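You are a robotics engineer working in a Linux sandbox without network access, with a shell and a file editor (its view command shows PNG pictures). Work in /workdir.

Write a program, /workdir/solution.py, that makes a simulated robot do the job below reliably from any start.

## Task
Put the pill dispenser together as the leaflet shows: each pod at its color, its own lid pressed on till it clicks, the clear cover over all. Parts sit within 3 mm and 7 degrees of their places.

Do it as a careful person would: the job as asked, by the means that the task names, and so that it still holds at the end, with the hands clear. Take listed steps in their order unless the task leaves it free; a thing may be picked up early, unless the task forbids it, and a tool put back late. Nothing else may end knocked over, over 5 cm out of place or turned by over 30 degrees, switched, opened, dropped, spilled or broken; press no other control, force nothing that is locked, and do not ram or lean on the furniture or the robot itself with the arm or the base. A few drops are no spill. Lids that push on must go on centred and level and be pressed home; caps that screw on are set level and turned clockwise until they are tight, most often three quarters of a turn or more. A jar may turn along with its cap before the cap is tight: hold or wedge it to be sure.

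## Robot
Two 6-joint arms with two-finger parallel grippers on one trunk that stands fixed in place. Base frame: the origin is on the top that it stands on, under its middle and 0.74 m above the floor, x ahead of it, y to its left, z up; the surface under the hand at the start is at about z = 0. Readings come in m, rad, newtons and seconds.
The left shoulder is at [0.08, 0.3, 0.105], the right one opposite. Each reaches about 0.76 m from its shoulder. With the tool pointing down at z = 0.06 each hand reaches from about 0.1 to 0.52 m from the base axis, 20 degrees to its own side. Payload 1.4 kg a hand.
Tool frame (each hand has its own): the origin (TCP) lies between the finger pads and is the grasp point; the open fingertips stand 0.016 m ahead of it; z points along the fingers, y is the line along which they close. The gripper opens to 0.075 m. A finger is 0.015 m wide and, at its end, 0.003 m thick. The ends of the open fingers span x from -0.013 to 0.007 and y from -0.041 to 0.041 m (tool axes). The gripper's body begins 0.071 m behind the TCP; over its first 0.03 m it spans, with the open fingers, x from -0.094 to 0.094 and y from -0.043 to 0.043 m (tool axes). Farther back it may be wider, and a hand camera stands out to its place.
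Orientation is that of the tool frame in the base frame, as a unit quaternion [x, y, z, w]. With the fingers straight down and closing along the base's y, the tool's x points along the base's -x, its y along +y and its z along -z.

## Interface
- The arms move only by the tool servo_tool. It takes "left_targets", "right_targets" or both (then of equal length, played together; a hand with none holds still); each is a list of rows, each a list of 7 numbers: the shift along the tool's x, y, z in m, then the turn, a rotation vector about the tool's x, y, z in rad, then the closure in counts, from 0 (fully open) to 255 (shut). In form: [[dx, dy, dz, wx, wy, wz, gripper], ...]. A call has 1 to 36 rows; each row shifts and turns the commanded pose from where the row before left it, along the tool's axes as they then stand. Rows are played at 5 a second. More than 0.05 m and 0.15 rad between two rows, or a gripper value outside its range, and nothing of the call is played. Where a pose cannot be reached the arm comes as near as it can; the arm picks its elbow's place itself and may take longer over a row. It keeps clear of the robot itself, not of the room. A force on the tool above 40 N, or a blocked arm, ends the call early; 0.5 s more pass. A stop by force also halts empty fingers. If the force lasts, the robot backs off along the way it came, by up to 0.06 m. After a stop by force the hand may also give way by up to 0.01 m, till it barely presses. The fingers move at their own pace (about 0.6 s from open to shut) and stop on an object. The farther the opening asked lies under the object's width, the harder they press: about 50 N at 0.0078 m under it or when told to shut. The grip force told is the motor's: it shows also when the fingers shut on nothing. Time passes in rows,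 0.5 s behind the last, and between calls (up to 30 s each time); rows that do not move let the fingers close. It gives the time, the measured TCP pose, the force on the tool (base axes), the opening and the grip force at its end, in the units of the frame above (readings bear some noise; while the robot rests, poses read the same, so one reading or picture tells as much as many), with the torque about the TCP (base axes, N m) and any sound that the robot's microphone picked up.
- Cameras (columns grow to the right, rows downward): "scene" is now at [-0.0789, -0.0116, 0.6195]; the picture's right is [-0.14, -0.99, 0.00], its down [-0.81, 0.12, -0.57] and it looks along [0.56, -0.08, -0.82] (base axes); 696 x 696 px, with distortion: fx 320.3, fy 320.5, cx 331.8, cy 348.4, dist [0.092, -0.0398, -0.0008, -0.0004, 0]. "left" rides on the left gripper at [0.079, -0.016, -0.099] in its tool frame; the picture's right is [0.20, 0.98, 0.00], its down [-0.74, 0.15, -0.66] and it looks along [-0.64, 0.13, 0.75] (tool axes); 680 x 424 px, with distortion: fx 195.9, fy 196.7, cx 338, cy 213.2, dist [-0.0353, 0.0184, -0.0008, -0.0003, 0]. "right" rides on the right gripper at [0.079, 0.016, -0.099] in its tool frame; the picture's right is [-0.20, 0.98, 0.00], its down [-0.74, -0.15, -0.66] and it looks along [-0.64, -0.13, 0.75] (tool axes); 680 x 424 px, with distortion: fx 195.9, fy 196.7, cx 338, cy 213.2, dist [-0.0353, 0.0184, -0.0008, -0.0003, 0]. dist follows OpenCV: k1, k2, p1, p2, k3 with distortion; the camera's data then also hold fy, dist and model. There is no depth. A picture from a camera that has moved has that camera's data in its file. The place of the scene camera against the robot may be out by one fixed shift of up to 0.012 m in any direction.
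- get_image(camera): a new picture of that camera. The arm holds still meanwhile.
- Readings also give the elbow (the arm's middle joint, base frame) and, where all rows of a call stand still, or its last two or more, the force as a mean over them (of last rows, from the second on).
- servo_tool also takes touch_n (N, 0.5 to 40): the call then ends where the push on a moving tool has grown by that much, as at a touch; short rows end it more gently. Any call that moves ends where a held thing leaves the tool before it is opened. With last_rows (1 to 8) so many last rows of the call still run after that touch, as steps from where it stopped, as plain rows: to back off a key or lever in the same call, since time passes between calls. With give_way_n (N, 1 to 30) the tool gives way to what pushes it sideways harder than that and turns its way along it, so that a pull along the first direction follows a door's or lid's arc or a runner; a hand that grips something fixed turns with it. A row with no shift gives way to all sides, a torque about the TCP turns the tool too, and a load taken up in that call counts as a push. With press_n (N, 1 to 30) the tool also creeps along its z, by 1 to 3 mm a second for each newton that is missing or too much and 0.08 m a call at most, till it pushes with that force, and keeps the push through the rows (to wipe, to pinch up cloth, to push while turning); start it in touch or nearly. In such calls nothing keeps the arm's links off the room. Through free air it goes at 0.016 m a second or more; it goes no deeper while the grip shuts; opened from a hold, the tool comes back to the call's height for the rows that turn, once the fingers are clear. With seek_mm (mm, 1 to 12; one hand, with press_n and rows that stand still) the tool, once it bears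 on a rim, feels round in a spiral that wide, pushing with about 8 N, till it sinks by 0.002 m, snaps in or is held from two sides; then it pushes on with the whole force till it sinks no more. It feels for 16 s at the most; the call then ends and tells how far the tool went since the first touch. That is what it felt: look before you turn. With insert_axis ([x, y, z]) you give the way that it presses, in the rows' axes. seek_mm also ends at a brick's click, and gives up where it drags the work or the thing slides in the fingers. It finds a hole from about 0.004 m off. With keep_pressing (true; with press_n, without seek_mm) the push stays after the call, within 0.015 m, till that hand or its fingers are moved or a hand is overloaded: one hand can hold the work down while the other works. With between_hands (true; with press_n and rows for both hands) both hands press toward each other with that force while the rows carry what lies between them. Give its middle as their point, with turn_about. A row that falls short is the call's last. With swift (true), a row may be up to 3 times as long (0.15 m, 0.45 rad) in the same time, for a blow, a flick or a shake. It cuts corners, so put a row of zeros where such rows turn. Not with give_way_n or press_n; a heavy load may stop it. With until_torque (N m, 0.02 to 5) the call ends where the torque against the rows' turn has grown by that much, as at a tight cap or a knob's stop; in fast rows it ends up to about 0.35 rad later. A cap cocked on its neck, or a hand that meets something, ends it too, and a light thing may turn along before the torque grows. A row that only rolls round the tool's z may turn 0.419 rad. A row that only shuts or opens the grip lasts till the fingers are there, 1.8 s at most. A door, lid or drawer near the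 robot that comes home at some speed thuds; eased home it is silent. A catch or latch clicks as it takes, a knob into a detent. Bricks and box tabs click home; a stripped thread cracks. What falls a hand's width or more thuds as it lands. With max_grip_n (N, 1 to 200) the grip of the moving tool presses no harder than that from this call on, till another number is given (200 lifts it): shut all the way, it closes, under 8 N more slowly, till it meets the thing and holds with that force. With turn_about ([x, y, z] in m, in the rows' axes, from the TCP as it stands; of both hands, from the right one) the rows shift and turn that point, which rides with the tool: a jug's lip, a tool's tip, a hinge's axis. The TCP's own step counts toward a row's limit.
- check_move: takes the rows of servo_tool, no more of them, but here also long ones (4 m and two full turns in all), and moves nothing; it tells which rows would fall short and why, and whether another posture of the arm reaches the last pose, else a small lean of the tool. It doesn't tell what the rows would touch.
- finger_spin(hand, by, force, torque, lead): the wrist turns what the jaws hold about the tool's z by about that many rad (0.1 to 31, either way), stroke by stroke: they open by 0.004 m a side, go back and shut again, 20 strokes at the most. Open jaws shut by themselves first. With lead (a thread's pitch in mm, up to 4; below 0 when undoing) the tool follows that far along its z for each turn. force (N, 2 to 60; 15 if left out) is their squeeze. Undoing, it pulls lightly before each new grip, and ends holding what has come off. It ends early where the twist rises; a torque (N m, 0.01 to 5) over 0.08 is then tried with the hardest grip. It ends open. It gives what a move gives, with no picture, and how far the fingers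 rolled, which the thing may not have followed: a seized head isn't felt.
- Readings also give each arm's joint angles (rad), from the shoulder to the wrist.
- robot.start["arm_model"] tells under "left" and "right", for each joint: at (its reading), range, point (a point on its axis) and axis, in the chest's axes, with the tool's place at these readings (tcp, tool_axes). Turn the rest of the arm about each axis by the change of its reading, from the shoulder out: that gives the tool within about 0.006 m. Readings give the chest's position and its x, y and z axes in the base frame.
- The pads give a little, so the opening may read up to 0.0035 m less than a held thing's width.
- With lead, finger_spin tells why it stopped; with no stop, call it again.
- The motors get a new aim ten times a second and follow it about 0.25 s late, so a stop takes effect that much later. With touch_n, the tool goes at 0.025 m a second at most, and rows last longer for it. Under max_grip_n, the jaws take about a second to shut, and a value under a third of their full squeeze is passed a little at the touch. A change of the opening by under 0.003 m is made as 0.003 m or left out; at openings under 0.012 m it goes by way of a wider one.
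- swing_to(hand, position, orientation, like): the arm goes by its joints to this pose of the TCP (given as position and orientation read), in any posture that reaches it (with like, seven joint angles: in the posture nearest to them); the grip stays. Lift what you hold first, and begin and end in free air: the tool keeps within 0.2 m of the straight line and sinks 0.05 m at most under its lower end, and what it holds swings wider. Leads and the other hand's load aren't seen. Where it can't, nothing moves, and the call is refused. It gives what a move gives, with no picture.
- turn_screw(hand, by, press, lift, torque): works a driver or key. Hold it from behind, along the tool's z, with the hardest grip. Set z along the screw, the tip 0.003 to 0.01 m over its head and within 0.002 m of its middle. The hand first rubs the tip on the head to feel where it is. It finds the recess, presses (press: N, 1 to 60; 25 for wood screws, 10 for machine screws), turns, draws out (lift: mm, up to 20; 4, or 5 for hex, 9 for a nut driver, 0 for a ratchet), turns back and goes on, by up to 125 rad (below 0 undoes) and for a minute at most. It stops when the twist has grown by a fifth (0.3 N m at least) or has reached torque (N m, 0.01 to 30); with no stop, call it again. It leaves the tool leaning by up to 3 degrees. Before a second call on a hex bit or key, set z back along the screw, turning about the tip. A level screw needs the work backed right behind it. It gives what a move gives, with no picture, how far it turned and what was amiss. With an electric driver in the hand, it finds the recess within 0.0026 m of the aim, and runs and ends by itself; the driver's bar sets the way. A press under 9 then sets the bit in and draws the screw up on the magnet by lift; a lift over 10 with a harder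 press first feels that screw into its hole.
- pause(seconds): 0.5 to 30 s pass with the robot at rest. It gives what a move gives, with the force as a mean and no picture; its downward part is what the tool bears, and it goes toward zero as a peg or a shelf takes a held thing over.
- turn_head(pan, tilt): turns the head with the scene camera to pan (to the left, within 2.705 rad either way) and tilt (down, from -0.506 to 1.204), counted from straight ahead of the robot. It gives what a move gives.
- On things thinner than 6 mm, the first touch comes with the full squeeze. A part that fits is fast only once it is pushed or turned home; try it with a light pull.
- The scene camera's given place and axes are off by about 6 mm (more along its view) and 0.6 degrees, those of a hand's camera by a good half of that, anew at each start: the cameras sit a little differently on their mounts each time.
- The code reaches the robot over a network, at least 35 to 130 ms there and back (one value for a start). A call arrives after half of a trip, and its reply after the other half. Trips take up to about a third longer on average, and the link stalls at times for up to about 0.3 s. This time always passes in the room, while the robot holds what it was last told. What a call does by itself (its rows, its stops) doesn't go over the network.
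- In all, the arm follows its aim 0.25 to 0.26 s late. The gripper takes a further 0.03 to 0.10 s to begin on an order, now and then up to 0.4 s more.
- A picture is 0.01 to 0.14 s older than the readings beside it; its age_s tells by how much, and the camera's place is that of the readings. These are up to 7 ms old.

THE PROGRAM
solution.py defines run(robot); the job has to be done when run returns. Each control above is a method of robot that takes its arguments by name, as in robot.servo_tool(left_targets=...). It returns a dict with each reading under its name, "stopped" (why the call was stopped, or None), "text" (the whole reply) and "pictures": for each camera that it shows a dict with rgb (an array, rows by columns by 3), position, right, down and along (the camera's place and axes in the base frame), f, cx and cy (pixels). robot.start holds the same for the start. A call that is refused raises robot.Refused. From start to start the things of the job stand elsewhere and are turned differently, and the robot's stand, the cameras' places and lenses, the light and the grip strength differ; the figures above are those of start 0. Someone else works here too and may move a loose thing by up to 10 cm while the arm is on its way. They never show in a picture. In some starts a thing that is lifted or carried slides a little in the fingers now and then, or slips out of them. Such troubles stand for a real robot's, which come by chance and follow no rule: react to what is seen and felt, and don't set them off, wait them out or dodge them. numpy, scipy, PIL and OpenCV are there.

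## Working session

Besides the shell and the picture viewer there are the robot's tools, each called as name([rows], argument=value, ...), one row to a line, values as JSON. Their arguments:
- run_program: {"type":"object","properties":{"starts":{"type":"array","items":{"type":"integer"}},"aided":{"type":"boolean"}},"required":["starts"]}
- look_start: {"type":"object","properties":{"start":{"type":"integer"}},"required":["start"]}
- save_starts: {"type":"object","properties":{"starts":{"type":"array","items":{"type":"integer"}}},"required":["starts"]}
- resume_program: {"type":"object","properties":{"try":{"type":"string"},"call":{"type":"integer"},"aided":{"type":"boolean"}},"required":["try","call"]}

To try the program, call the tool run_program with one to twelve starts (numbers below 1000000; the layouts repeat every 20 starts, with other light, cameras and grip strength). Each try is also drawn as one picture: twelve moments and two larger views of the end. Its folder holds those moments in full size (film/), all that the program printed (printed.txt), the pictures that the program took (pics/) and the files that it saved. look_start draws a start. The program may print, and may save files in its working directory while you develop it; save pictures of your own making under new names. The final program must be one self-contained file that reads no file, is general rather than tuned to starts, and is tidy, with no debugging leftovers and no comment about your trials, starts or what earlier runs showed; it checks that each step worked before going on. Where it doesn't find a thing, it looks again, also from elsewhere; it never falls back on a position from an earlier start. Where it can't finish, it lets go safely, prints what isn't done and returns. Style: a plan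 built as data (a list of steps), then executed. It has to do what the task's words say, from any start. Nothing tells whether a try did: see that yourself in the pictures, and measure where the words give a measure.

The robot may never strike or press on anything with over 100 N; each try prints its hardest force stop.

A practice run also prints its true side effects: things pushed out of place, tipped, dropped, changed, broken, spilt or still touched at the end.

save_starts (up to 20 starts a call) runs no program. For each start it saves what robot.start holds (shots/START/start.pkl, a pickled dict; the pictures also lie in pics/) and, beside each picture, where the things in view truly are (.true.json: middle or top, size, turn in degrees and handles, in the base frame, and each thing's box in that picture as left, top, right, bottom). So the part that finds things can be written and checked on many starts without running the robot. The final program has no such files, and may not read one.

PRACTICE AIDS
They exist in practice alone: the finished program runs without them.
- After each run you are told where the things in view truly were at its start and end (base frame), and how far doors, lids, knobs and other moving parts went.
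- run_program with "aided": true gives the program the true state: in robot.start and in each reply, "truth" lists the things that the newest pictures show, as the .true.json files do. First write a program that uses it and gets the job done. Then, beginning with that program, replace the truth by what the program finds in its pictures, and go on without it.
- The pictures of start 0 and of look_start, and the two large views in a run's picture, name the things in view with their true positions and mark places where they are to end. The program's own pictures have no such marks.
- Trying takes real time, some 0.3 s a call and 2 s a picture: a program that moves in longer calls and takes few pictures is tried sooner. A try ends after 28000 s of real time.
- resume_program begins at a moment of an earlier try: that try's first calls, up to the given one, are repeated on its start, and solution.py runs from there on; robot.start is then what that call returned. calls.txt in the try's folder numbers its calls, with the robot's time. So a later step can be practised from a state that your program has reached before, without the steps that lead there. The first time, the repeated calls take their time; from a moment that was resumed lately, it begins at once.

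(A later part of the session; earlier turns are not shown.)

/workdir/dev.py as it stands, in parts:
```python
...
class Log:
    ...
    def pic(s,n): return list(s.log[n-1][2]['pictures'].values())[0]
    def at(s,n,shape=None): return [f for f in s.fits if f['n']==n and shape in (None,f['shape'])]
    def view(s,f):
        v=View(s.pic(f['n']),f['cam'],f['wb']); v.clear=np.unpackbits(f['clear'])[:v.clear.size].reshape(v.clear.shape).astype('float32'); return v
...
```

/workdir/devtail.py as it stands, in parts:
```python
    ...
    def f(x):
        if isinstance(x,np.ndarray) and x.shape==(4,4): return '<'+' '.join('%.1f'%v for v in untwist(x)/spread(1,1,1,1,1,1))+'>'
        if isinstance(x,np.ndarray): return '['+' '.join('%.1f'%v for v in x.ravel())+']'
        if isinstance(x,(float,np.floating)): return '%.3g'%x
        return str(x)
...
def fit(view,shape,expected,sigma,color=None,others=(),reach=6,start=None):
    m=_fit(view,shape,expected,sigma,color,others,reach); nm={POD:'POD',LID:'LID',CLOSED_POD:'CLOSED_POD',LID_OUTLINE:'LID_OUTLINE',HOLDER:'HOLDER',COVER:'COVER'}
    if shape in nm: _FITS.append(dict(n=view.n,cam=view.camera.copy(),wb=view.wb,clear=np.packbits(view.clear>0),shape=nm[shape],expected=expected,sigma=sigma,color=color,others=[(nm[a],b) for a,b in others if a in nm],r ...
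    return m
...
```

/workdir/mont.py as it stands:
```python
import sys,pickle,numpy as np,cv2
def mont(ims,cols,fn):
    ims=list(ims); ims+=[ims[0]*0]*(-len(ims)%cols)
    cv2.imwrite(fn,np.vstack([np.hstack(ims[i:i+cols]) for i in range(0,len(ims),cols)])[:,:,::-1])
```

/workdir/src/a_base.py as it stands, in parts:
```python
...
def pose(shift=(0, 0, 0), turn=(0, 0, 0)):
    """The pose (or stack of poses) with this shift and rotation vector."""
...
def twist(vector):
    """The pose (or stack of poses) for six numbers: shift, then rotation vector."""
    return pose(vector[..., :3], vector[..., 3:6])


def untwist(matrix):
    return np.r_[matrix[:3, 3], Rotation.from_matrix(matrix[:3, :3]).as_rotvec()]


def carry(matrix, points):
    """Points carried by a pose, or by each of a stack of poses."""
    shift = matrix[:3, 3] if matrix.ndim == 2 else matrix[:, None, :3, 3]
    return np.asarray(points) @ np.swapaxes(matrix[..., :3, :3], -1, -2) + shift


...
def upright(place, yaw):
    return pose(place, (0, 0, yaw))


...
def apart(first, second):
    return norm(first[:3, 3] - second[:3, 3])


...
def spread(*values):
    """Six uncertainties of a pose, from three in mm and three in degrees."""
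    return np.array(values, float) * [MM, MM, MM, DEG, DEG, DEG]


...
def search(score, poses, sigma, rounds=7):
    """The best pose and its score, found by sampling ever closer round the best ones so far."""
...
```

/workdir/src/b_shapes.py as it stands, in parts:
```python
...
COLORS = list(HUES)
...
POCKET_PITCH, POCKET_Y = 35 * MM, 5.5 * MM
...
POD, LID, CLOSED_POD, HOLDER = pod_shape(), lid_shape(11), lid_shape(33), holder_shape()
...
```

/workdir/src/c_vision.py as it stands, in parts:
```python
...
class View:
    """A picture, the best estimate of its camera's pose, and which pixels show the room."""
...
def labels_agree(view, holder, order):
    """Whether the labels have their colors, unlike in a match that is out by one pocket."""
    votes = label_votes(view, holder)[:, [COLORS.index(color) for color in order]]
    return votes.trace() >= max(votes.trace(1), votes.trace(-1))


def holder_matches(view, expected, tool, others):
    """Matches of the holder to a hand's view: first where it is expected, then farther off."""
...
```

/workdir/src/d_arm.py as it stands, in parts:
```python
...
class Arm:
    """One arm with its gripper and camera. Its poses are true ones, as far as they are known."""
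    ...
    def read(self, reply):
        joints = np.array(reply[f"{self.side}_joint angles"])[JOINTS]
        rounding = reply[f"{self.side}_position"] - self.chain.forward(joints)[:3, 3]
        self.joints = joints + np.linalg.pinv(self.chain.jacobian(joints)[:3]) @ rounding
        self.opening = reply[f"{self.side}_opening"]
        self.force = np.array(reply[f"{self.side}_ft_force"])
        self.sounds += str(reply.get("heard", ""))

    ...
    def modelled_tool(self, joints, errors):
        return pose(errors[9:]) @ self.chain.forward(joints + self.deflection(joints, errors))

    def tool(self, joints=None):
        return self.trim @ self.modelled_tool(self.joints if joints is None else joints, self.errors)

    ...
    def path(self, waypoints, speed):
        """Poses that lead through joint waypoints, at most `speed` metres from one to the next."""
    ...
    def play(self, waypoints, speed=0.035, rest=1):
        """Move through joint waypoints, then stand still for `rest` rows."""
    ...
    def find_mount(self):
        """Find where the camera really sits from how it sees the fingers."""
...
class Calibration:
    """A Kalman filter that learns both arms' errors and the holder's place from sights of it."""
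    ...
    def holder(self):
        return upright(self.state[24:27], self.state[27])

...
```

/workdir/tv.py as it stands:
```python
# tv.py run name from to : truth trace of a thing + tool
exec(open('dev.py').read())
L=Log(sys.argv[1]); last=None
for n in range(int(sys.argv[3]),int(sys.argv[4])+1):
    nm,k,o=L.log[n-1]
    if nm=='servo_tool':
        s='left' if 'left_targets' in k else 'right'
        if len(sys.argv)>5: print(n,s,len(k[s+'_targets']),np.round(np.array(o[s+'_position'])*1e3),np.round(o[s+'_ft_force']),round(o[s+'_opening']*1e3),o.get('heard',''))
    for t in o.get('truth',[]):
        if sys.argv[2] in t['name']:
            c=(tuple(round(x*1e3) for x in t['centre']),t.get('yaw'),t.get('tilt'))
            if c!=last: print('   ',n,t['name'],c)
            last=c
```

```bash
cd /workdir && cat > q6.py <<'E'
import pickle,re,numpy as np
C=pickle.load(open('covers.pkl','rb'))
for run,r in C.items():
    t=open(run+'/notes.txt').read(); z=float(re.search(r'sight cover \S+ <\S+ \S+ (\S+)',t)[1]); tilt=re.search(r'#%d miss .* (\d+)\n'%r[0]['n'],t)[1]
    g=re.search(r'seated\? cover 1 <(\S+ \S+)',t)
    print(run[5:].replace('_start',' '),'gauge %.1f'%(z-r[0]['f']['expected'][2,3]*1e3),'zerr %.1f'%(r[0]['est'][2]-r[0]['true'][2]),'tilt',tilt,g and g[1],end=' | ')
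E
python3 q6.py; echo; grep -B3 "purple pod is not" runs/020_start42/notes.txt | cut -c1-110; grep -B17 "come to rest" runs/020_start43/notes.txt | cut -c1-85
```

```text
015 10 gauge 0.4 zerr 1.5 tilt 0 -0.1 -0.2 | 015 11 gauge 1.7 zerr 3.8 tilt 1 -0.4 0.2 | 015 14 gauge -0.4 zerr 2.4 tilt 1 2.8 -0.4 | 015 4 gauge 3.3 zerr 3.3 tilt 0 1.8 -0.9 | 015 6 gauge 0.3 zerr 8.0 tilt 8 -0.8 1.3 | 015 7 gauge -2.0 zerr 0.7 tilt 1 0.3 0.0 | 015 8 gauge -0.5 zerr -1.1 tilt 0 0.4 1.8 | 015 9 gauge -0.4 zerr -0.1 tilt 1 0.8 -0.5 | 017 13 gauge -3.0 zerr -1.0 tilt 0 1.5 -0.1 | 017 15 gauge -3.9 zerr -2.8 tilt 1 0.3 -0.4 | 017 16 gauge -0.4 zerr 1.5 tilt 0 -0.5 0.6 | 017 17 gauge -2.3 zerr -4.8 tilt 1 1.3 0.8 | 017 18 gauge -2.1 zerr 0.4 tilt 1 0.2 0.4 | 017 19 gauge 2.3 zerr 2.6 tilt 1 1.4 0.1 | 020 12 gauge 1.6 zerr 4.0 tilt 1 1.7 -0.1 | 020 28 gauge -0.4 zerr -1.8 tilt 1 -0.5 0.5 | 020 40 gauge 0.1 zerr 2.1 tilt 1 0.6 0.8 | 020 41 gauge 1.8 zerr 2.5 tilt 1 -0.5 -0.1 | 020 42 gauge 1.0 zerr 2.2 tilt 1 3.1 0.7 | 020 43 gauge 1.7 zerr -2.3 tilt 1 7.1 0.1 | 020 45 gauge -1.2 zerr 1.1 tilt 1 0.8 -0.5 | 020 48 gauge 1.1 zerr 0.7 tilt 0 1.0 6.8 | 
#453 set down 4 18.8
#459 holder right 0.669 216 <2.4 -0.4 1.5 1.4 -0.5 -0.2> 1
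#459 seated? purple pod 0.869 <3.9 2.8 -3.3 -2.4 -16.8 0.6> T[347, -170, 26] -77.0 18
#459 TROUBLE purple lid the purple pod is not on its seat
#239 miss <-10.9 1.3 2.6 -1.9 14.4 -3.5> T[329, -223, 36] -93.0 2
#243 holder right 0.58 58 <-10.0 4.1 12.2 -2.9 7.0 -1.4> 2
#243 miss <4.0 0.2 11.5 1.0 7.5 -1.9> T[328, -231, 39] -94.0 2
#245 holder right 0.62 57 <-2.0 17.9 -7.3 -0.5 -2.8 -5.5> 1
#245 miss <7.0 -6.9 13.2 1.1 10.3 3.8> T[328, -230, 39] -93.0 2
#247 holder right 0.787 59 <-4.3 -20.2 7.9 -4.3 5.3 5.8> 1
#247 miss <7.1 5.8 16.9 5.8 4.8 -1.3> T[334, -227, 38] -93.0 2
#249 holder right 0.571 60 <17.0 20.3 -7.6 3.6 -10.0 -8.1> 3
#249 miss <-5.7 -3.8 7.1 1.4 14.8 6.3> T[330, -226, 38] -93.0 1
#251 holder right 0.621 54 <-3.5 -20.5 5.9 0.5 4.9 8.6> 1
#251 miss <0.5 3.7 11.7 1.9 9.9 -2.6> T[332, -227, 40] -93.0 1
#253 holder right 0.584 59 <14.2 17.3 -2.0 2.9 -5.9 -8.6> 3
#253 miss <-9.6 0.2 2.7 -1.8 15.8 5.6> T[331, -229, 39] -94.0 1
#255 holder right 0.701 54 <-12.9 -19.8 4.1 -3.3 6.4 8.7> 1
#255 miss <6.0 1.7 14.2 2.4 9.4 -2.7> T[330, -231, 41] -94.0 1
#257 holder right 0.457 58 <16.8 14.5 4.5 -2.5 -3.5 -7.9> 2
#257 miss <-9.4 -0.7 3.9 4.1 13.1 5.4> T[330, -231, 42] -93.0 1
#257 TROUBLE purple pod it does not come to rest over its seat
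```

```bash
cd /workdir && cat > rp0.py <<'E'
# extract holder sights of aided runs for replay -> runs/X/sights.pkl
exec(open('dev.py').read())
import re,os
for run in sorted(r for p in sys.argv[1:] for r in glob.glob('runs/'+p)):
    if os.path.exists(run+'/sights.pkl'): continue
    L=Log(run[5:]); t=open(run+'/notes.txt').read(); T={}; TT=[]; last=L.start; R=[]
    for nm,_,o in L.log:
        T={**T,**{x['name']:x for x in o.get('truth',[])}}; TT.append(T); last=o if nm=='servo_tool' else last; R.append(last)
    m=re.search(r'#(\d+) plan cover',t)
    if not m: continue
    P=np.array([TT[int(m[1])][c+' pill pod']['centre'] for c in COLORS]); d=np.polyfit(np.arange(7),P,1)[0]
    seat=upright(P.mean(0)-(0,0,.014),np.arctan2(d[1],d[0])); S=[]; name=None
    for l in t.split('\n'):
        w=l.split()
        if len(w)<3: continue
        if w[1]=='plan': name=w[2:4]
        if w[1]=='holder' and w[2] in('left','right'):
            n=int(w[0][1:]); S.append(dict(n=n,side=w[2],f=L.at(n,'HOLDER')[0],pic=L.pic(n),reply={k:v for k,v in R[n-1].items() if k.startswith(w[2])},name=name,true=None))
        if w[1]=='miss' and name[0]!='cover' and 'T[' in l:
            S[-1]['true']=carry(inv(seat),np.array(TT[n-1][name[0]+(' pill pod' if name[1]=='pod' else ' pod lid')]['centre']))
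    pickle.dump((L.start,[L.log[0][2],L.log[1][2]],S),open(run+'/sights.pkl','wb'))
E
cat > rp.py <<'E'
exec(open('dev.py').read())
def update(self,arm,view,match,k):
    seen=inv(view.camera)@match.pose; Calibration.update(self,arm,view,match)
    if k is None: return
    def miss(e): return untwist(inv(self.holder)@arm.modelled_tool(arm.joints,e)@arm.mount@seen)
    now=miss(arm.errors); play=np.array([miss(arm.errors+s)-now for s in np.eye(12)[:6]*1e-5]).T/1e-5*self.BACKLASH
    rest=k*match.covariance@inv(k*match.covariance+play@play.T)@now
    view.camera=self.holder@twist(rest)@inv(seen); arm.trim=view.camera@inv(arm.modelled_tool(arm.joints,arm.errors)@arm.mount)
W=(4,4,4,1.5,1.5,1.5)
VAR=eval(sys.argv[1]); E={v:[] for v in VAR}
for run in sorted(r for p in sys.argv[2:] for r in glob.glob('runs/'+p+'/sights.pkl')):
    st,first,S=pickle.load(open(run,'rb'))
    class R:
        start=st
        def get_image(camera): return first[camera=='right']
    A={s:Arm(R,s) for s in('left','right')}
    for a in A.values(): a.find_mount()
    V=[]
    for s in S:
        v=View(s['pic'],None,s['f']['wb']); v.clear=np.unpackbits(s['f']['clear'])[:v.clear.size].reshape(v.clear.shape).astype('float32'); V.append(v)
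    for var in VAR:
        reset,sg,k=var; cal=Calibration(list(A.values()),S[0]['f']['expected'])
        for s,v in zip(S,V):
            if s['name'] and s['name'][0]=='cover': break
            a=A[s['side']]; a.read(s['reply']); f=s['f']; loaded=a.force[2]>7
            if reset: a.trim=np.eye(4)
            v.camera=a.tool()@a.mount
            oth=[(globals()[n],cal.holder@inv(f['expected'])@p) for n,p in f['others']]
            if s['true'] is not None: rel=inv(f['cam'])@f['others'][-1][1]; oth[-1]=(oth[-1][0],v.camera@rel)
            if s['name'] is None:
                for m in holder_matches(v,cal.holder,a.tool(),oth):
                    if m.share>.6 and apart(m.pose@inv(cal.holder)@a.tool(),a.tool())<.06 and labels_agree(v,m.pose,COLORS): break
                else: continue
            else: m=fit(v,HOLDER,cal.holder,spread(*(W if loaded else sg)),None,oth,8)
            if m.share>.4 and m.count>30 and not(loaded and reset>1): update(cal,a,v,m,k)
            if s['true'] is not None and not loaded:
                e=carry(inv(cal.holder@pose((0,POCKET_Y,.012)))@v.camera@rel,oth[-1][0].middle)-s['true']
                E[var].append((run[5:-11]+' '+' '.join(s['name']),e*1e3,m.share,m.count))
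for var,e in E.items():
    o=''
    for kind in('pod','lid'):
        x=np.array([r[1] for r in e if r[0].endswith(kind)]); o+=' %s %s sd %s >1.5:%.2f >3:%d'%(kind,np.median(x,0).round(1),(np.subtract(*np.percentile(x,(84,16),0))/2).round(2),(norm(x[:,:2],axis=1)>1.5).mean(),(norm(x[:,:2],axis=1)>3).sum())
    print(var,o.replace('  ',' '),'share',np.percentile([r[2] for r in e],(0,1,50)))
pickle.dump(E,open('v/rp.pkl','wb'))
E
(python3 rp0.py '020*' &  python3 rp0.py '017*' ; wait) 2>&1 | tail -3; export OMP_NUM_THREADS=1 OPENBLAS_NUM_THREADS=1
(python3 rp.py "[(0,W,None),(1,W,None),(2,W,None),(2,W,9)]" '020*' '017*' > v/r1.txt 2>&1 & python3 rp.py "[(2,(2,2,2,.6,.6,.7),None),(2,(2,2,1,.2,.3,.7),None),(2,(2,2,2,.6,.6,.7),3),(2,W,2)]" '020*' '017*' > v/r2.txt 2>&1; wait); cat v/r1.txt v/r2.txt
```

```text
(0, (4, 4, 4, 1.5, 1.5, 1.5), None)  pod [-0.  0.1 -0.3] sd [1.21 0.6 1.15] >1.5:0.28 >3:22 lid [ 0.2 -0.1 1.1] sd [1.29 0.95 1.43] >1.5:0.42 >3:24 share [0.28 0.69 0.88]
(1, (4, 4, 4, 1.5, 1.5, 1.5), None)  pod [-0.1 0.1 -0.3] sd [1.21 0.56 1.14] >1.5:0.28 >3:17 lid [ 0.2 -0.1 1.1] sd [1.27 0.83 1.41] >1.5:0.38 >3:16 share [0.3  0.69 0.88]
(2, (4, 4, 4, 1.5, 1.5, 1.5), None)  pod [-0.  0.1 -0.4] sd [1.22 0.56 1.16] >1.5:0.27 >3:15 lid [ 0.2 -0.  1.1] sd [1.25 0.84 1.43] >1.5:0.38 >3:16 share [0.27 0.69 0.88]
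(2, (4, 4, 4, 1.5, 1.5, 1.5), 9)  pod [-0.1 0.2 -0.3] sd [1.18 0.5 1.13] >1.5:0.25 >3:11 lid [0.1 0. 1.2] sd [1.24 0.51 1.45] >1.5:0.29 >3:9 share [0.28 0.69 0.88]
(2, (2, 2, 2, 0.6, 0.6, 0.7), None)  pod [-0.  0.1 -0.4] sd [1.21 0.53 1.14] >1.5:0.25 >3:10 lid [0.1 0. 1.1] sd [1.23 0.6 1.39] >1.5:0.29 >3:11 share [0.2  0.69 0.88]
(2, (2, 2, 1, 0.2, 0.3, 0.7), None)  pod [-0.1 0.2 -0.3] sd [1.2 0.48 1.14] >1.5:0.23 >3:10 lid [0.1 0.1 1.1] sd [1.23 0.51 1.44] >1.5:0.26 >3:9 share [0.24 0.69 0.87]
(2, (2, 2, 2, 0.6, 0.6, 0.7), 3)  pod [-0.1 0.2 -0.3] sd [1.21 0.49 1.14] >1.5:0.24 >3:10 lid [0.1 0. 1.1] sd [1.24 0.49 1.45] >1.5:0.28 >3:9 share [0.23 0.69 0.88]
(2, (4, 4, 4, 1.5, 1.5, 1.5), 2)  pod [-0.1 0.2 -0.3] sd [1.22 0.5 1.15] >1.5:0.26 >3:12 lid [0.1 0. 1.2] sd [1.25 0.5 1.44] >1.5:0.29 >3:9 share [0.28 0.69 0.88]
```

```bash
cd /workdir && cat > q7.py <<'E'
exec(open('dev.py').read())
C=pickle.load(open('covers.pkl','rb'))
def vw(f,p):
    v=View(p,f['cam'],f['wb']); v.clear=np.unpackbits(f['clear'])[:v.clear.size].reshape(v.clear.shape).astype('float32'); return v
sh=[]
for r in C.values():
    r=r[0]; v=vw(r['f'],r['pic'])
    for a in np.arange(0,6.28,.8):
        H=r['f']['expected']@pose((.05*np.cos(a),.05*np.sin(a),0)); m=fit(v,HOLDER,H,spread(2,2,1,.2,.3,.7),None,[(CLOSED_POD,H@pose((.035*i,.0055,.012))) for i in range(-3,4)],6); sh.append(m.share)
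print(np.percentile(np.reshape(sh,(-1,8)),(50,90),axis=0))
E
python3 q7.py; for r in 020_start41 020_start42 020_start43 019_start12 019_start28; do grep -E -B14 "TROUBLE.*shifted" runs/$r/notes.txt | grep -E "held|miss|DRIFT|TROUBLE" | cut -c1-90; done | grep -B2 TROUBLE | grep -v -e '^--' | head -24; python3 tv.py 019_start12 "red pill" 28 40 1 | head -14
```

```text
[[0.55 0.2  0.27 0.17 0.52 0.1  0.14 0.12]
 [0.66 0.24 0.34 0.21 0.65 0.16 0.23 0.16]]
#454 held 0.936 <-1.4 -0.4 -2.2 -0.0 -0.0 -0.1> T[273, -368, 6] 152.0 0
#457 DRIFT [0.0 -3.2] 0.812
#457 TROUBLE purple lid it has shifted in the fingers
#295 miss <0.9 -0.2 12.2 0.2 -0.0 0.2> T[317, -34, 46] -78.0 1
#297 DRIFT [0.4 2.4] 0.915
#297 TROUBLE yellow lid it has shifted in the fingers
#448 miss <-0.4 -1.0 13.4 -2.9 -2.0 1.1> T[343, -168, 48] -77.0 1
#450 DRIFT [0.4 2.2] 0.435
#450 TROUBLE purple lid it has shifted in the fingers
#466 held 0.783 <-1.9 -0.4 -0.9 0.0 -0.0 0.3> T[452, -325, 9] 90.0 0
#469 DRIFT [0.2 -2.0] 0.823
#469 TROUBLE green lid it has shifted in the fingers
#599 held 0.511 <0.1 0.3 -1.5 -0.0 0.0 0.1> T[319, -442, 9] 80.0 0
#602 DRIFT [-0.2 -2.0] 0.821
#602 TROUBLE purple lid it has shifted in the fingers
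#33 held 0.899 <0.0 0.1 -0.0 0.0 0.0 0.1> T[317, 241, 14] 176.0 0
#36 DRIFT [8.6 1.6] 0.605
#36 TROUBLE red pod it has shifted in the fingers
#196 miss <-0.4 0.2 12.1 -0.3 -0.1 -0.3> T[282, 275, 39] 91.0 7
#198 DRIFT [-0.8 -2.4] 0.601
#198 TROUBLE green pod it has shifted in the fingers
    28 red pill pod ((317, 242, 14), 177.0, 0)
29 left 4 [315. 245.  52.] [ 3. -0.  1.] 61 
31 left 5 [317. 243.  26.] [0. 0. 2.] 61 
32 left 3 [318. 242.  26.] [-0.  1.  2.] 41 
    32 red pill pod ((317, 241, 14), 176.0, 0)
34 left 3 [318. 242.  44.] [ 1.  0. -2.] 41 
    34 red pill pod ((318, 241, 31), 176.0, 0)
35 left 17 [297.  45.  77.] [-0.  0.  2.] 41 
    35 red pill pod ((290, 40, 63), 98.0, 1)
37 left 3 [297.  45.  77.] [0. 0. 2.] 41 
    37 red pill pod ((290, 39, 63), 98.0, 1)
38 left 11 [266. 117.  50.] [-0. -0.  2.] 41 
    38 red pill pod ((261, 112, 37), 99.0, 1)
39 left 6 [266. 117.  34.] [-0.  0.  1.] 41 
```

```bash
cd /workdir && wc -l src/*.py && cat src/g_job.py
```

```text
  128 src/a_base.py
  165 src/b_shapes.py
  467 src/c_vision.py
  300 src/d_arm.py
  346 src/e_bench.py
  160 src/f_plan.py
  331 src/g_job.py
   24 src/z_run.py
 1921 total


# ---------------------------------------------------------------- the job

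# Heights over a part's seat: clear of its neighbours, and just clear of the rim that it has to pass.
CLEAR_HEIGHT = {POD: 35 * MM, LID: 19 * MM, CLOSED_POD: 38 * MM, COVER: 46 * MM}
AIM_HEIGHT = 12.5 * MM
# Where to aim against the seat in one attempt after another, in the holder's axes.
AIM_OFFSETS = np.array([(0, 0.2, 0), (0, 0.5, 0), (1.2, 0.5, 0), (-1.2, 0.5, 0), (0, 1.6, 0),
                        (2.3, 0, 0), (-2.3, 0, 0), (0, -1.2, 0)]) * MM
# A part that bears higher than this over its seat has landed on the rim.
RIM_GAP = {POD: 4.4 * MM, LID: 5 * MM, CLOSED_POD: 5 * MM, COVER: 5.5 * MM}
LIGHT_PUSH, FIRM_PUSH = 9, 32  # N, to seat a part and to click a lid on
GIVE = 0.12 * MM  # how far an arm bends per newton, unseen by its readings


def between_jaws(held, middle):
    """A part's pose in the tool frame once the jaws have centred it and turned it square."""
    axis = held[:3, :3] @ AXES[(AXES @ held[1, :3]).argmax()]
    squared = aligning(axis, AXES[1]) @ held
    return pose(carry(held, middle) * (1, 0, 1) - carry(squared, middle)) @ squared


@dataclass
class Hold:
    """A part in the fingers."""
    arm: Arm
    part: Part
    grasp: Grasp
    held: np.ndarray  # the part's pose in the tool frame
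    view: View = None  # the hand camera's picture from just after the fingers closed
    outline: np.ndarray = None  # of the part in that picture

    def pose(self):
        return self.arm.tool() @ self.held

    def tool_for(self, place, height=0.0):
        return raised(place, height) @ inv(self.held)

    def measure(self):
        """See just how the part sits in the fingers. False if it does not show there."""
        self.view = self.arm.look()
        shape, depth = (LID_OUTLINE, 2.2) if self.part.shape is LID else (self.part.shape, 0.3)
        match = fit(self.view, shape, self.pose(), spread(2, 1, depth, 0.2, 0.3, 0.5),
                    self.part.color)
        note("held", match.share, inv(self.pose()) @ match.pose, truth_of(self.part))
        self.held = inv(self.arm.tool()) @ match.pose
        self.outline = self.view.outline(shape, match.pose)
        return match.share > 0.35

    def clicked(self):
        """Whether the part is a lid that has just clicked on; from then on it carries its pod."""
        if not self.part.clicked(self.arm):
            return False
        self.held = self.held @ pose((LID.height - CLOSED_POD.height) * UP)
        return True

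    def firm(self):
        """Whether the fingers stand as far apart as they should with this part between them."""
        return -(7 if self.part.askew else 4) * MM < self.arm.opening - self.grasp.width < 2 * MM


class Job:
    """The steps of the plan. Each of them checks its outcome and raises Trouble if it is amiss."""

    def __init__(self, robot):
        self.bench = Bench(robot)
        self.planner = Planner(self.bench)
        self.hold = None

    def survey(self):
        if self.bench.scene is None:
            self.bench.survey()

    def fit_part(self, name):
        """Bring a part to its seat, trying again in other ways if something goes wrong."""
        bench = self.bench
        part = next(part for part in bench.parts if part.name == name)
        moves = failures = 0
        while not part.seated:
            if bench.scene is None or not all(other.seated for other in bench.beneath(part)):
                raise Trouble("a step that it builds on is not done")
            if failures > 5 or moves > 14:
                raise Trouble("it could not be seated")
            try:
                moves += 1
                self.free_hands()
                if failures and part.laid_flat and part.shape is LID:
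                    bench.check_seated(bench.twin(part))
                self.move_part(part, whim=0.3 * (failures + moves // 5))
            except SETBACKS as trouble:
                note("TROUBLE", name, trouble)
                print(f"{name}: {trouble}")
                failures += 1

    def move_part(self, part, whim):
        """Take a part to its seat, or to a better place from which to go on."""
        bench = self.bench
        if part.pose is None and part is bench.cover:
            part.askew = False
            if not any(bench.find_cover(bench.look_from_head(b)) for b in PARKING_BEARINGS):
                return self.feel_cover()
        elif part.pose is None:
            return bench.hunt(part)
        grasp, goal, direct = self.choose(part, whim)
        if not self.approach(part, grasp) or direct and not self.planner.may_go_to(part, goal):
            return None
        self.pick(part, grasp, direct)
        if not direct:
            return self.set_down(goal)
        self.insert(goal)
        if part.shape is LID:
            self.click_lid(part)
        return self.feel_cover() if part is bench.cover else bench.check_seated(part, grasp.arm)

    def choose(self, part, whim):
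        """The best grasp that the robot's own body allows, its goal and whether that is the seat."""
        bench, planner = self.bench, self.planner
        for leeway, (grasp, seat) in product((6 * MM, 0), planner.moves(part, whim)):
            bench.make_way(grasp.arm)
            if not bench.allows(grasp, part.resting(), leeway):
                continue
            goal = seat if seat is not None else planner.stopover(
                part, part.resting(grasp.up), (grasp, planner.onward_grasp(part, grasp)), whim)
            if goal is not None and bench.allows(grasp, goal, leeway):
                note('plan', part.name, grasp.arm.side, grasp.pitch, grasp.width, grasp.opening, grasp.cost, 'direct' if goal is seat else goal)
                return grasp, goal, goal is seat
        part.lose(part.pose)
        raise Trouble("it lies out of reach")

    def approach(self, part, grasp):
        """Bring the open hand just over the part. False if the part lies otherwise than planned."""
        arm, planned = grasp.arm, part.resting()

        def above(margin):
            top = np.ptp(part.shape.heights(part.pose)) / 2 + 3 * MM
            return arm.over(part.resting() @ grasp.tool, top + margin)

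        arm.trim = np.eye(4)
        arm.set_opening(grasp.opening)
        self.bench.travel(arm, above(0.03))
        for look in range(5):
            last = part.pose
            self.bench.sight_part(arm, part)
            change = untwist(inv(planned) @ part.resting())
            if norm(change[:3]) > 0.015 or norm(change[3:]) > 0.25:
                return False
            if look and apart(part.pose, last) < 4 * MM:
                break
            arm.move(above(0.009), speed=0.008)
        return True

    def pick(self, part, grasp, exactly):
        """Close the fingers on the part and lift it; note `exactly` how it sits in them if asked."""
        arm, target = grasp.arm, part.resting() @ grasp.tool
        # A part that lies in or on the holder is taken high enough to leave that behind.
        tips = carry(inv(self.bench.holder) @ target, finger_points(grasp.width))
        target = raised(target, next((rise for rise in np.arange(12) * MM
                                      if HOLDER.distance(tips + rise * UP).min() > 3 * MM), 0))
        arm.move(pose(0.6 * arm.lag()) @ target, speed=0.008)
        note("at grasp", inv(target) @ arm.tool(), arm.force)
        if arm.tool()[2, 3] - target[2, 3] > 4 * MM and arm.force[2] > 7:
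            part.lose(part.pose)
            raise Trouble("a finger came down on something")
        arm.grip(0)
        held = between_jaws(inv(arm.tool()) @ part.resting(), part.shape.middle)
        self.hold = hold = Hold(arm, part, grasp, held)
        note("gripped", arm.opening * 1e3, grasp.tool @ hold.held)
        part.pose = None
        if not hold.firm() or exactly and part.shape is not COVER and not hold.measure():
            self.let_go()
            raise Trouble("the fingers did not close on it squarely")
        arm.move(arm.over(arm.tool(), 0.02), speed=0.008, rest=0)

    def take_aim(self):
        """Check the held part and sight the holder; return the way from the part to its seat."""
        hold, bench = self.hold, self.bench
        shape, view, hiding = hold.part.shape, hold.arm.look(), []
        if not hold.firm():
            raise Trouble("it has slipped from the fingers")
        if shape is not COVER:
            shift, likeness = drift(hold.view, view, hold.outline)
            if abs(shift[1]) > 0.7 or likeness < 0.6: note("DRIFT", shift, likeness)
            if abs(shift[1]) > 1.5 or likeness < 0.3:
                raise Trouble("it has shifted in the fingers")
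            hiding = [(shape, hold.pose())]
        if not bench.sight_holder(hold.arm, view, hiding):
            bench.calibration.holder_moved(bench.find_holder()[1])
            raise Trouble("the holder did not show where it was")
        note("miss", inv(bench.seat(hold.part)) @ hold.pose() @ (np.eye(4) if (inv(bench.holder) @ hold.pose())[0, 0] > 0 else HALF_TURN), truth_of(hold.part))
        return (bench.seat(hold.part) - hold.pose())[:3, 3]

    def insert(self, goal):
        """Put the held part on its seat, facing as at `goal`, press it home and let go."""
        hold, bench, arm = self.hold, self.bench, self.hold.arm
        bench.travel(arm, hold.tool_for(goal, CLEAR_HEIGHT[hold.part.shape]))
        self.take_aim()
        goal, arm.sounds = facing_like(bench.seat(hold.part), goal), ""
        hover = arm.solve_leaning(pose(0.6 * arm.lag()) @ hold.tool_for(goal, AIM_HEIGHT))
        for offset in AIM_OFFSETS:
            hover, rest = self.line_up(hover, bench.holder[:3, :3] @ offset + AIM_HEIGHT * UP)
            if self.press(arm.shifted(hover, 0.5 * rest)):
                return self.let_go()
            miss = self.take_aim()
            arm.ease_off()
            if hold.clicked():
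                return self.let_go()
            arm.play([hover], speed=0.005, rest=0)
            hold.clicked()
            hover = arm.shifted(hover, miss * (0.75, 0.75, 0))
        raise Trouble("it does not go onto its seat")

    def line_up(self, hover, offset):
        """Bring the held part to this offset from its seat, beginning with the posture `hover`.

        Returns the posture that does so, and what is left of the way but for its sideways share,
        which the turntable's friction would swallow.
        """
        arm = self.hold.arm
        for look in range(1, 9):
            # Coming in the same way each time leaves the joints' play and friction the same.
            run_up = (9 * MM * UP - 4 * MM * arm.sideways(), 6 * MM * UP)
            arm.play([*(arm.shifted(hover, way) for way in run_up), hover], speed=0.004)
            miss = self.take_aim() + offset
            if norm(miss[:2]) < (0.6 + 0.3 * look) * MM:
                return hover, miss - arm.sideways() * (arm.sideways() @ miss)
            hover = arm.shifted(hover, miss * (0.75, 0.75, 0.5) * min(1, 2.5 / (look + 0.5)))
        raise Trouble("it does not come to rest over its seat")

    def press(self, hover):
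        """Lower the held part and press it home. False if it lands on the rim instead."""
        hold = self.hold
        arm, shape, seat = hold.arm, hold.part.shape, self.bench.seat(hold.part)
        depth, gap = 2 * MM, np.inf
        with suppress(Trouble):
            while depth < 36 * MM:
                arm.play([arm.shifted(hover, -(AIM_HEIGHT + depth) * UP)], speed=0.004)
                push = arm.force[2]
                gap = hold.pose()[2, 3] + GIVE * push - seat[2, 3]
                note("press", depth * 1e3, (inv(seat) @ hold.pose())[:3, 3] * 1e3, arm.force, arm.sounds)
                if hold.clicked():
                    return True
                if gap < -6 * MM or push > 7 and gap > RIM_GAP[shape]:
                    return False
                if push > LIGHT_PUSH and shape is not LID:
                    return True
                if push > FIRM_PUSH:
                    break
                depth += 6 * MM if push < 18 else 3 * MM
        return hold.clicked() or shape is LID and gap < 3 * MM

    def touch(self, part, spot, force):
        """Push with the fingertips on a spot of a part that is on its seat.

        Returns how far the spot stands above where it should.
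        """
        bench, spot = self.bench, (*spot, part.shape.height)
        arm = bench.hover_over(carry(bench.seat(part), spot))
        bench.look_by_holder(arm)
        top, tip = carry(bench.seat(part), spot), carry(arm.tool(), (0, 0, FINGERTIP))
        arm.grip(0.012)
        on_top = pose(top - tip) @ arm.tool()
        with suppress(Trouble):
            for height in np.arange(24, -11 - 0.7 * force, -4) * MM:
                arm.move(raised(on_top, height), speed=0.005)
                note("touch", height * 1e3, arm.force)
                if part.clicked(arm) or arm.force[2] > force:
                    break
        gap = carry(arm.tool(), (0, 0, FINGERTIP))[2] + GIVE * arm.force[2] - top[2]
        arm.move(raised(on_top, 0.03), speed=0.01)
        part.clicked(arm)
        return gap

    def click_lid(self, lid):
        """Press on the middle of a lid that lies on its pod, but has not clicked in the fingers."""
        self.touch(lid, (0, 0), FIRM_PUSH + 3)
        if lid.shape is LID:
            raise Trouble("it does not click")

    def feel_cover(self):
        """Touch the cover's top near two opposite corners, to feel whether it is right down."""
        cover = self.bench.cover
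        gaps = [self.touch(cover, corner, 8) for corner in ((-0.09, 0.014), (0.09, -0.014))]
        note("seated? cover 1", pose(np.r_[gaps, 0]), truth_of(cover))
        cover.seated = max(np.abs(gaps)) < 4 * MM
        if not cover.seated:
            if min(gaps) > -4 * MM:
                cover.pose, cover.askew = raised(self.bench.seat(cover), np.mean(gaps)), True
            raise Trouble("it is not right down on the holder")

    def let_go(self):
        """Ease off, open the fingers a little and draw them straight up."""
        hold, arm, here = self.hold, self.hold.arm, self.hold.arm.tool()
        arm.ease_off()
        hold.clicked()
        hold.part.lose(hold.pose())
        arm.grip(max(hold.grasp.width, arm.opening) + 0.014)
        self.hold = None
        arm.move(arm.over(here, 0.015), arm.over(here, 0.04), speed=0.01)

    def set_down(self, place):
        """Set the held part down on a free spot."""
        hold, arm, part = self.hold, self.hold.arm, self.hold.part
        self.bench.travel(arm, hold.tool_for(place, 0.02))
        for height in np.arange(12 if part.askew else 4, -21, -4) * MM:
            arm.move(hold.tool_for(place, height), speed=0.004)
            if arm.force[2] > 6:
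                break
        note("set down", height * 1e3, arm.force[2])
        oriented = part.oriented
        self.let_go()
        part.pose, part.oriented, part.laid_flat = place, oriented, True
        part.askew = bool(up_axis(place)[2] < 1)

    def free_hands(self):
        """Put down whatever is still held, so that the work can begin afresh."""
        hold = self.hold
        if hold is None:
            return
        with suppress(Trouble):
            hold.arm.grip(0)
            start = hold.part.shape.settled(hold.pose(), hold.grasp.up)
            place = self.planner.stopover(hold.part, start, [hold.grasp])
            if hold.arm.opening > 6 * MM and place is not None:
                self.set_down(place)
        if self.hold:
            self.let_go()

    def stand_clear(self):
        self.free_hands()
        self.bench.make_way()
```

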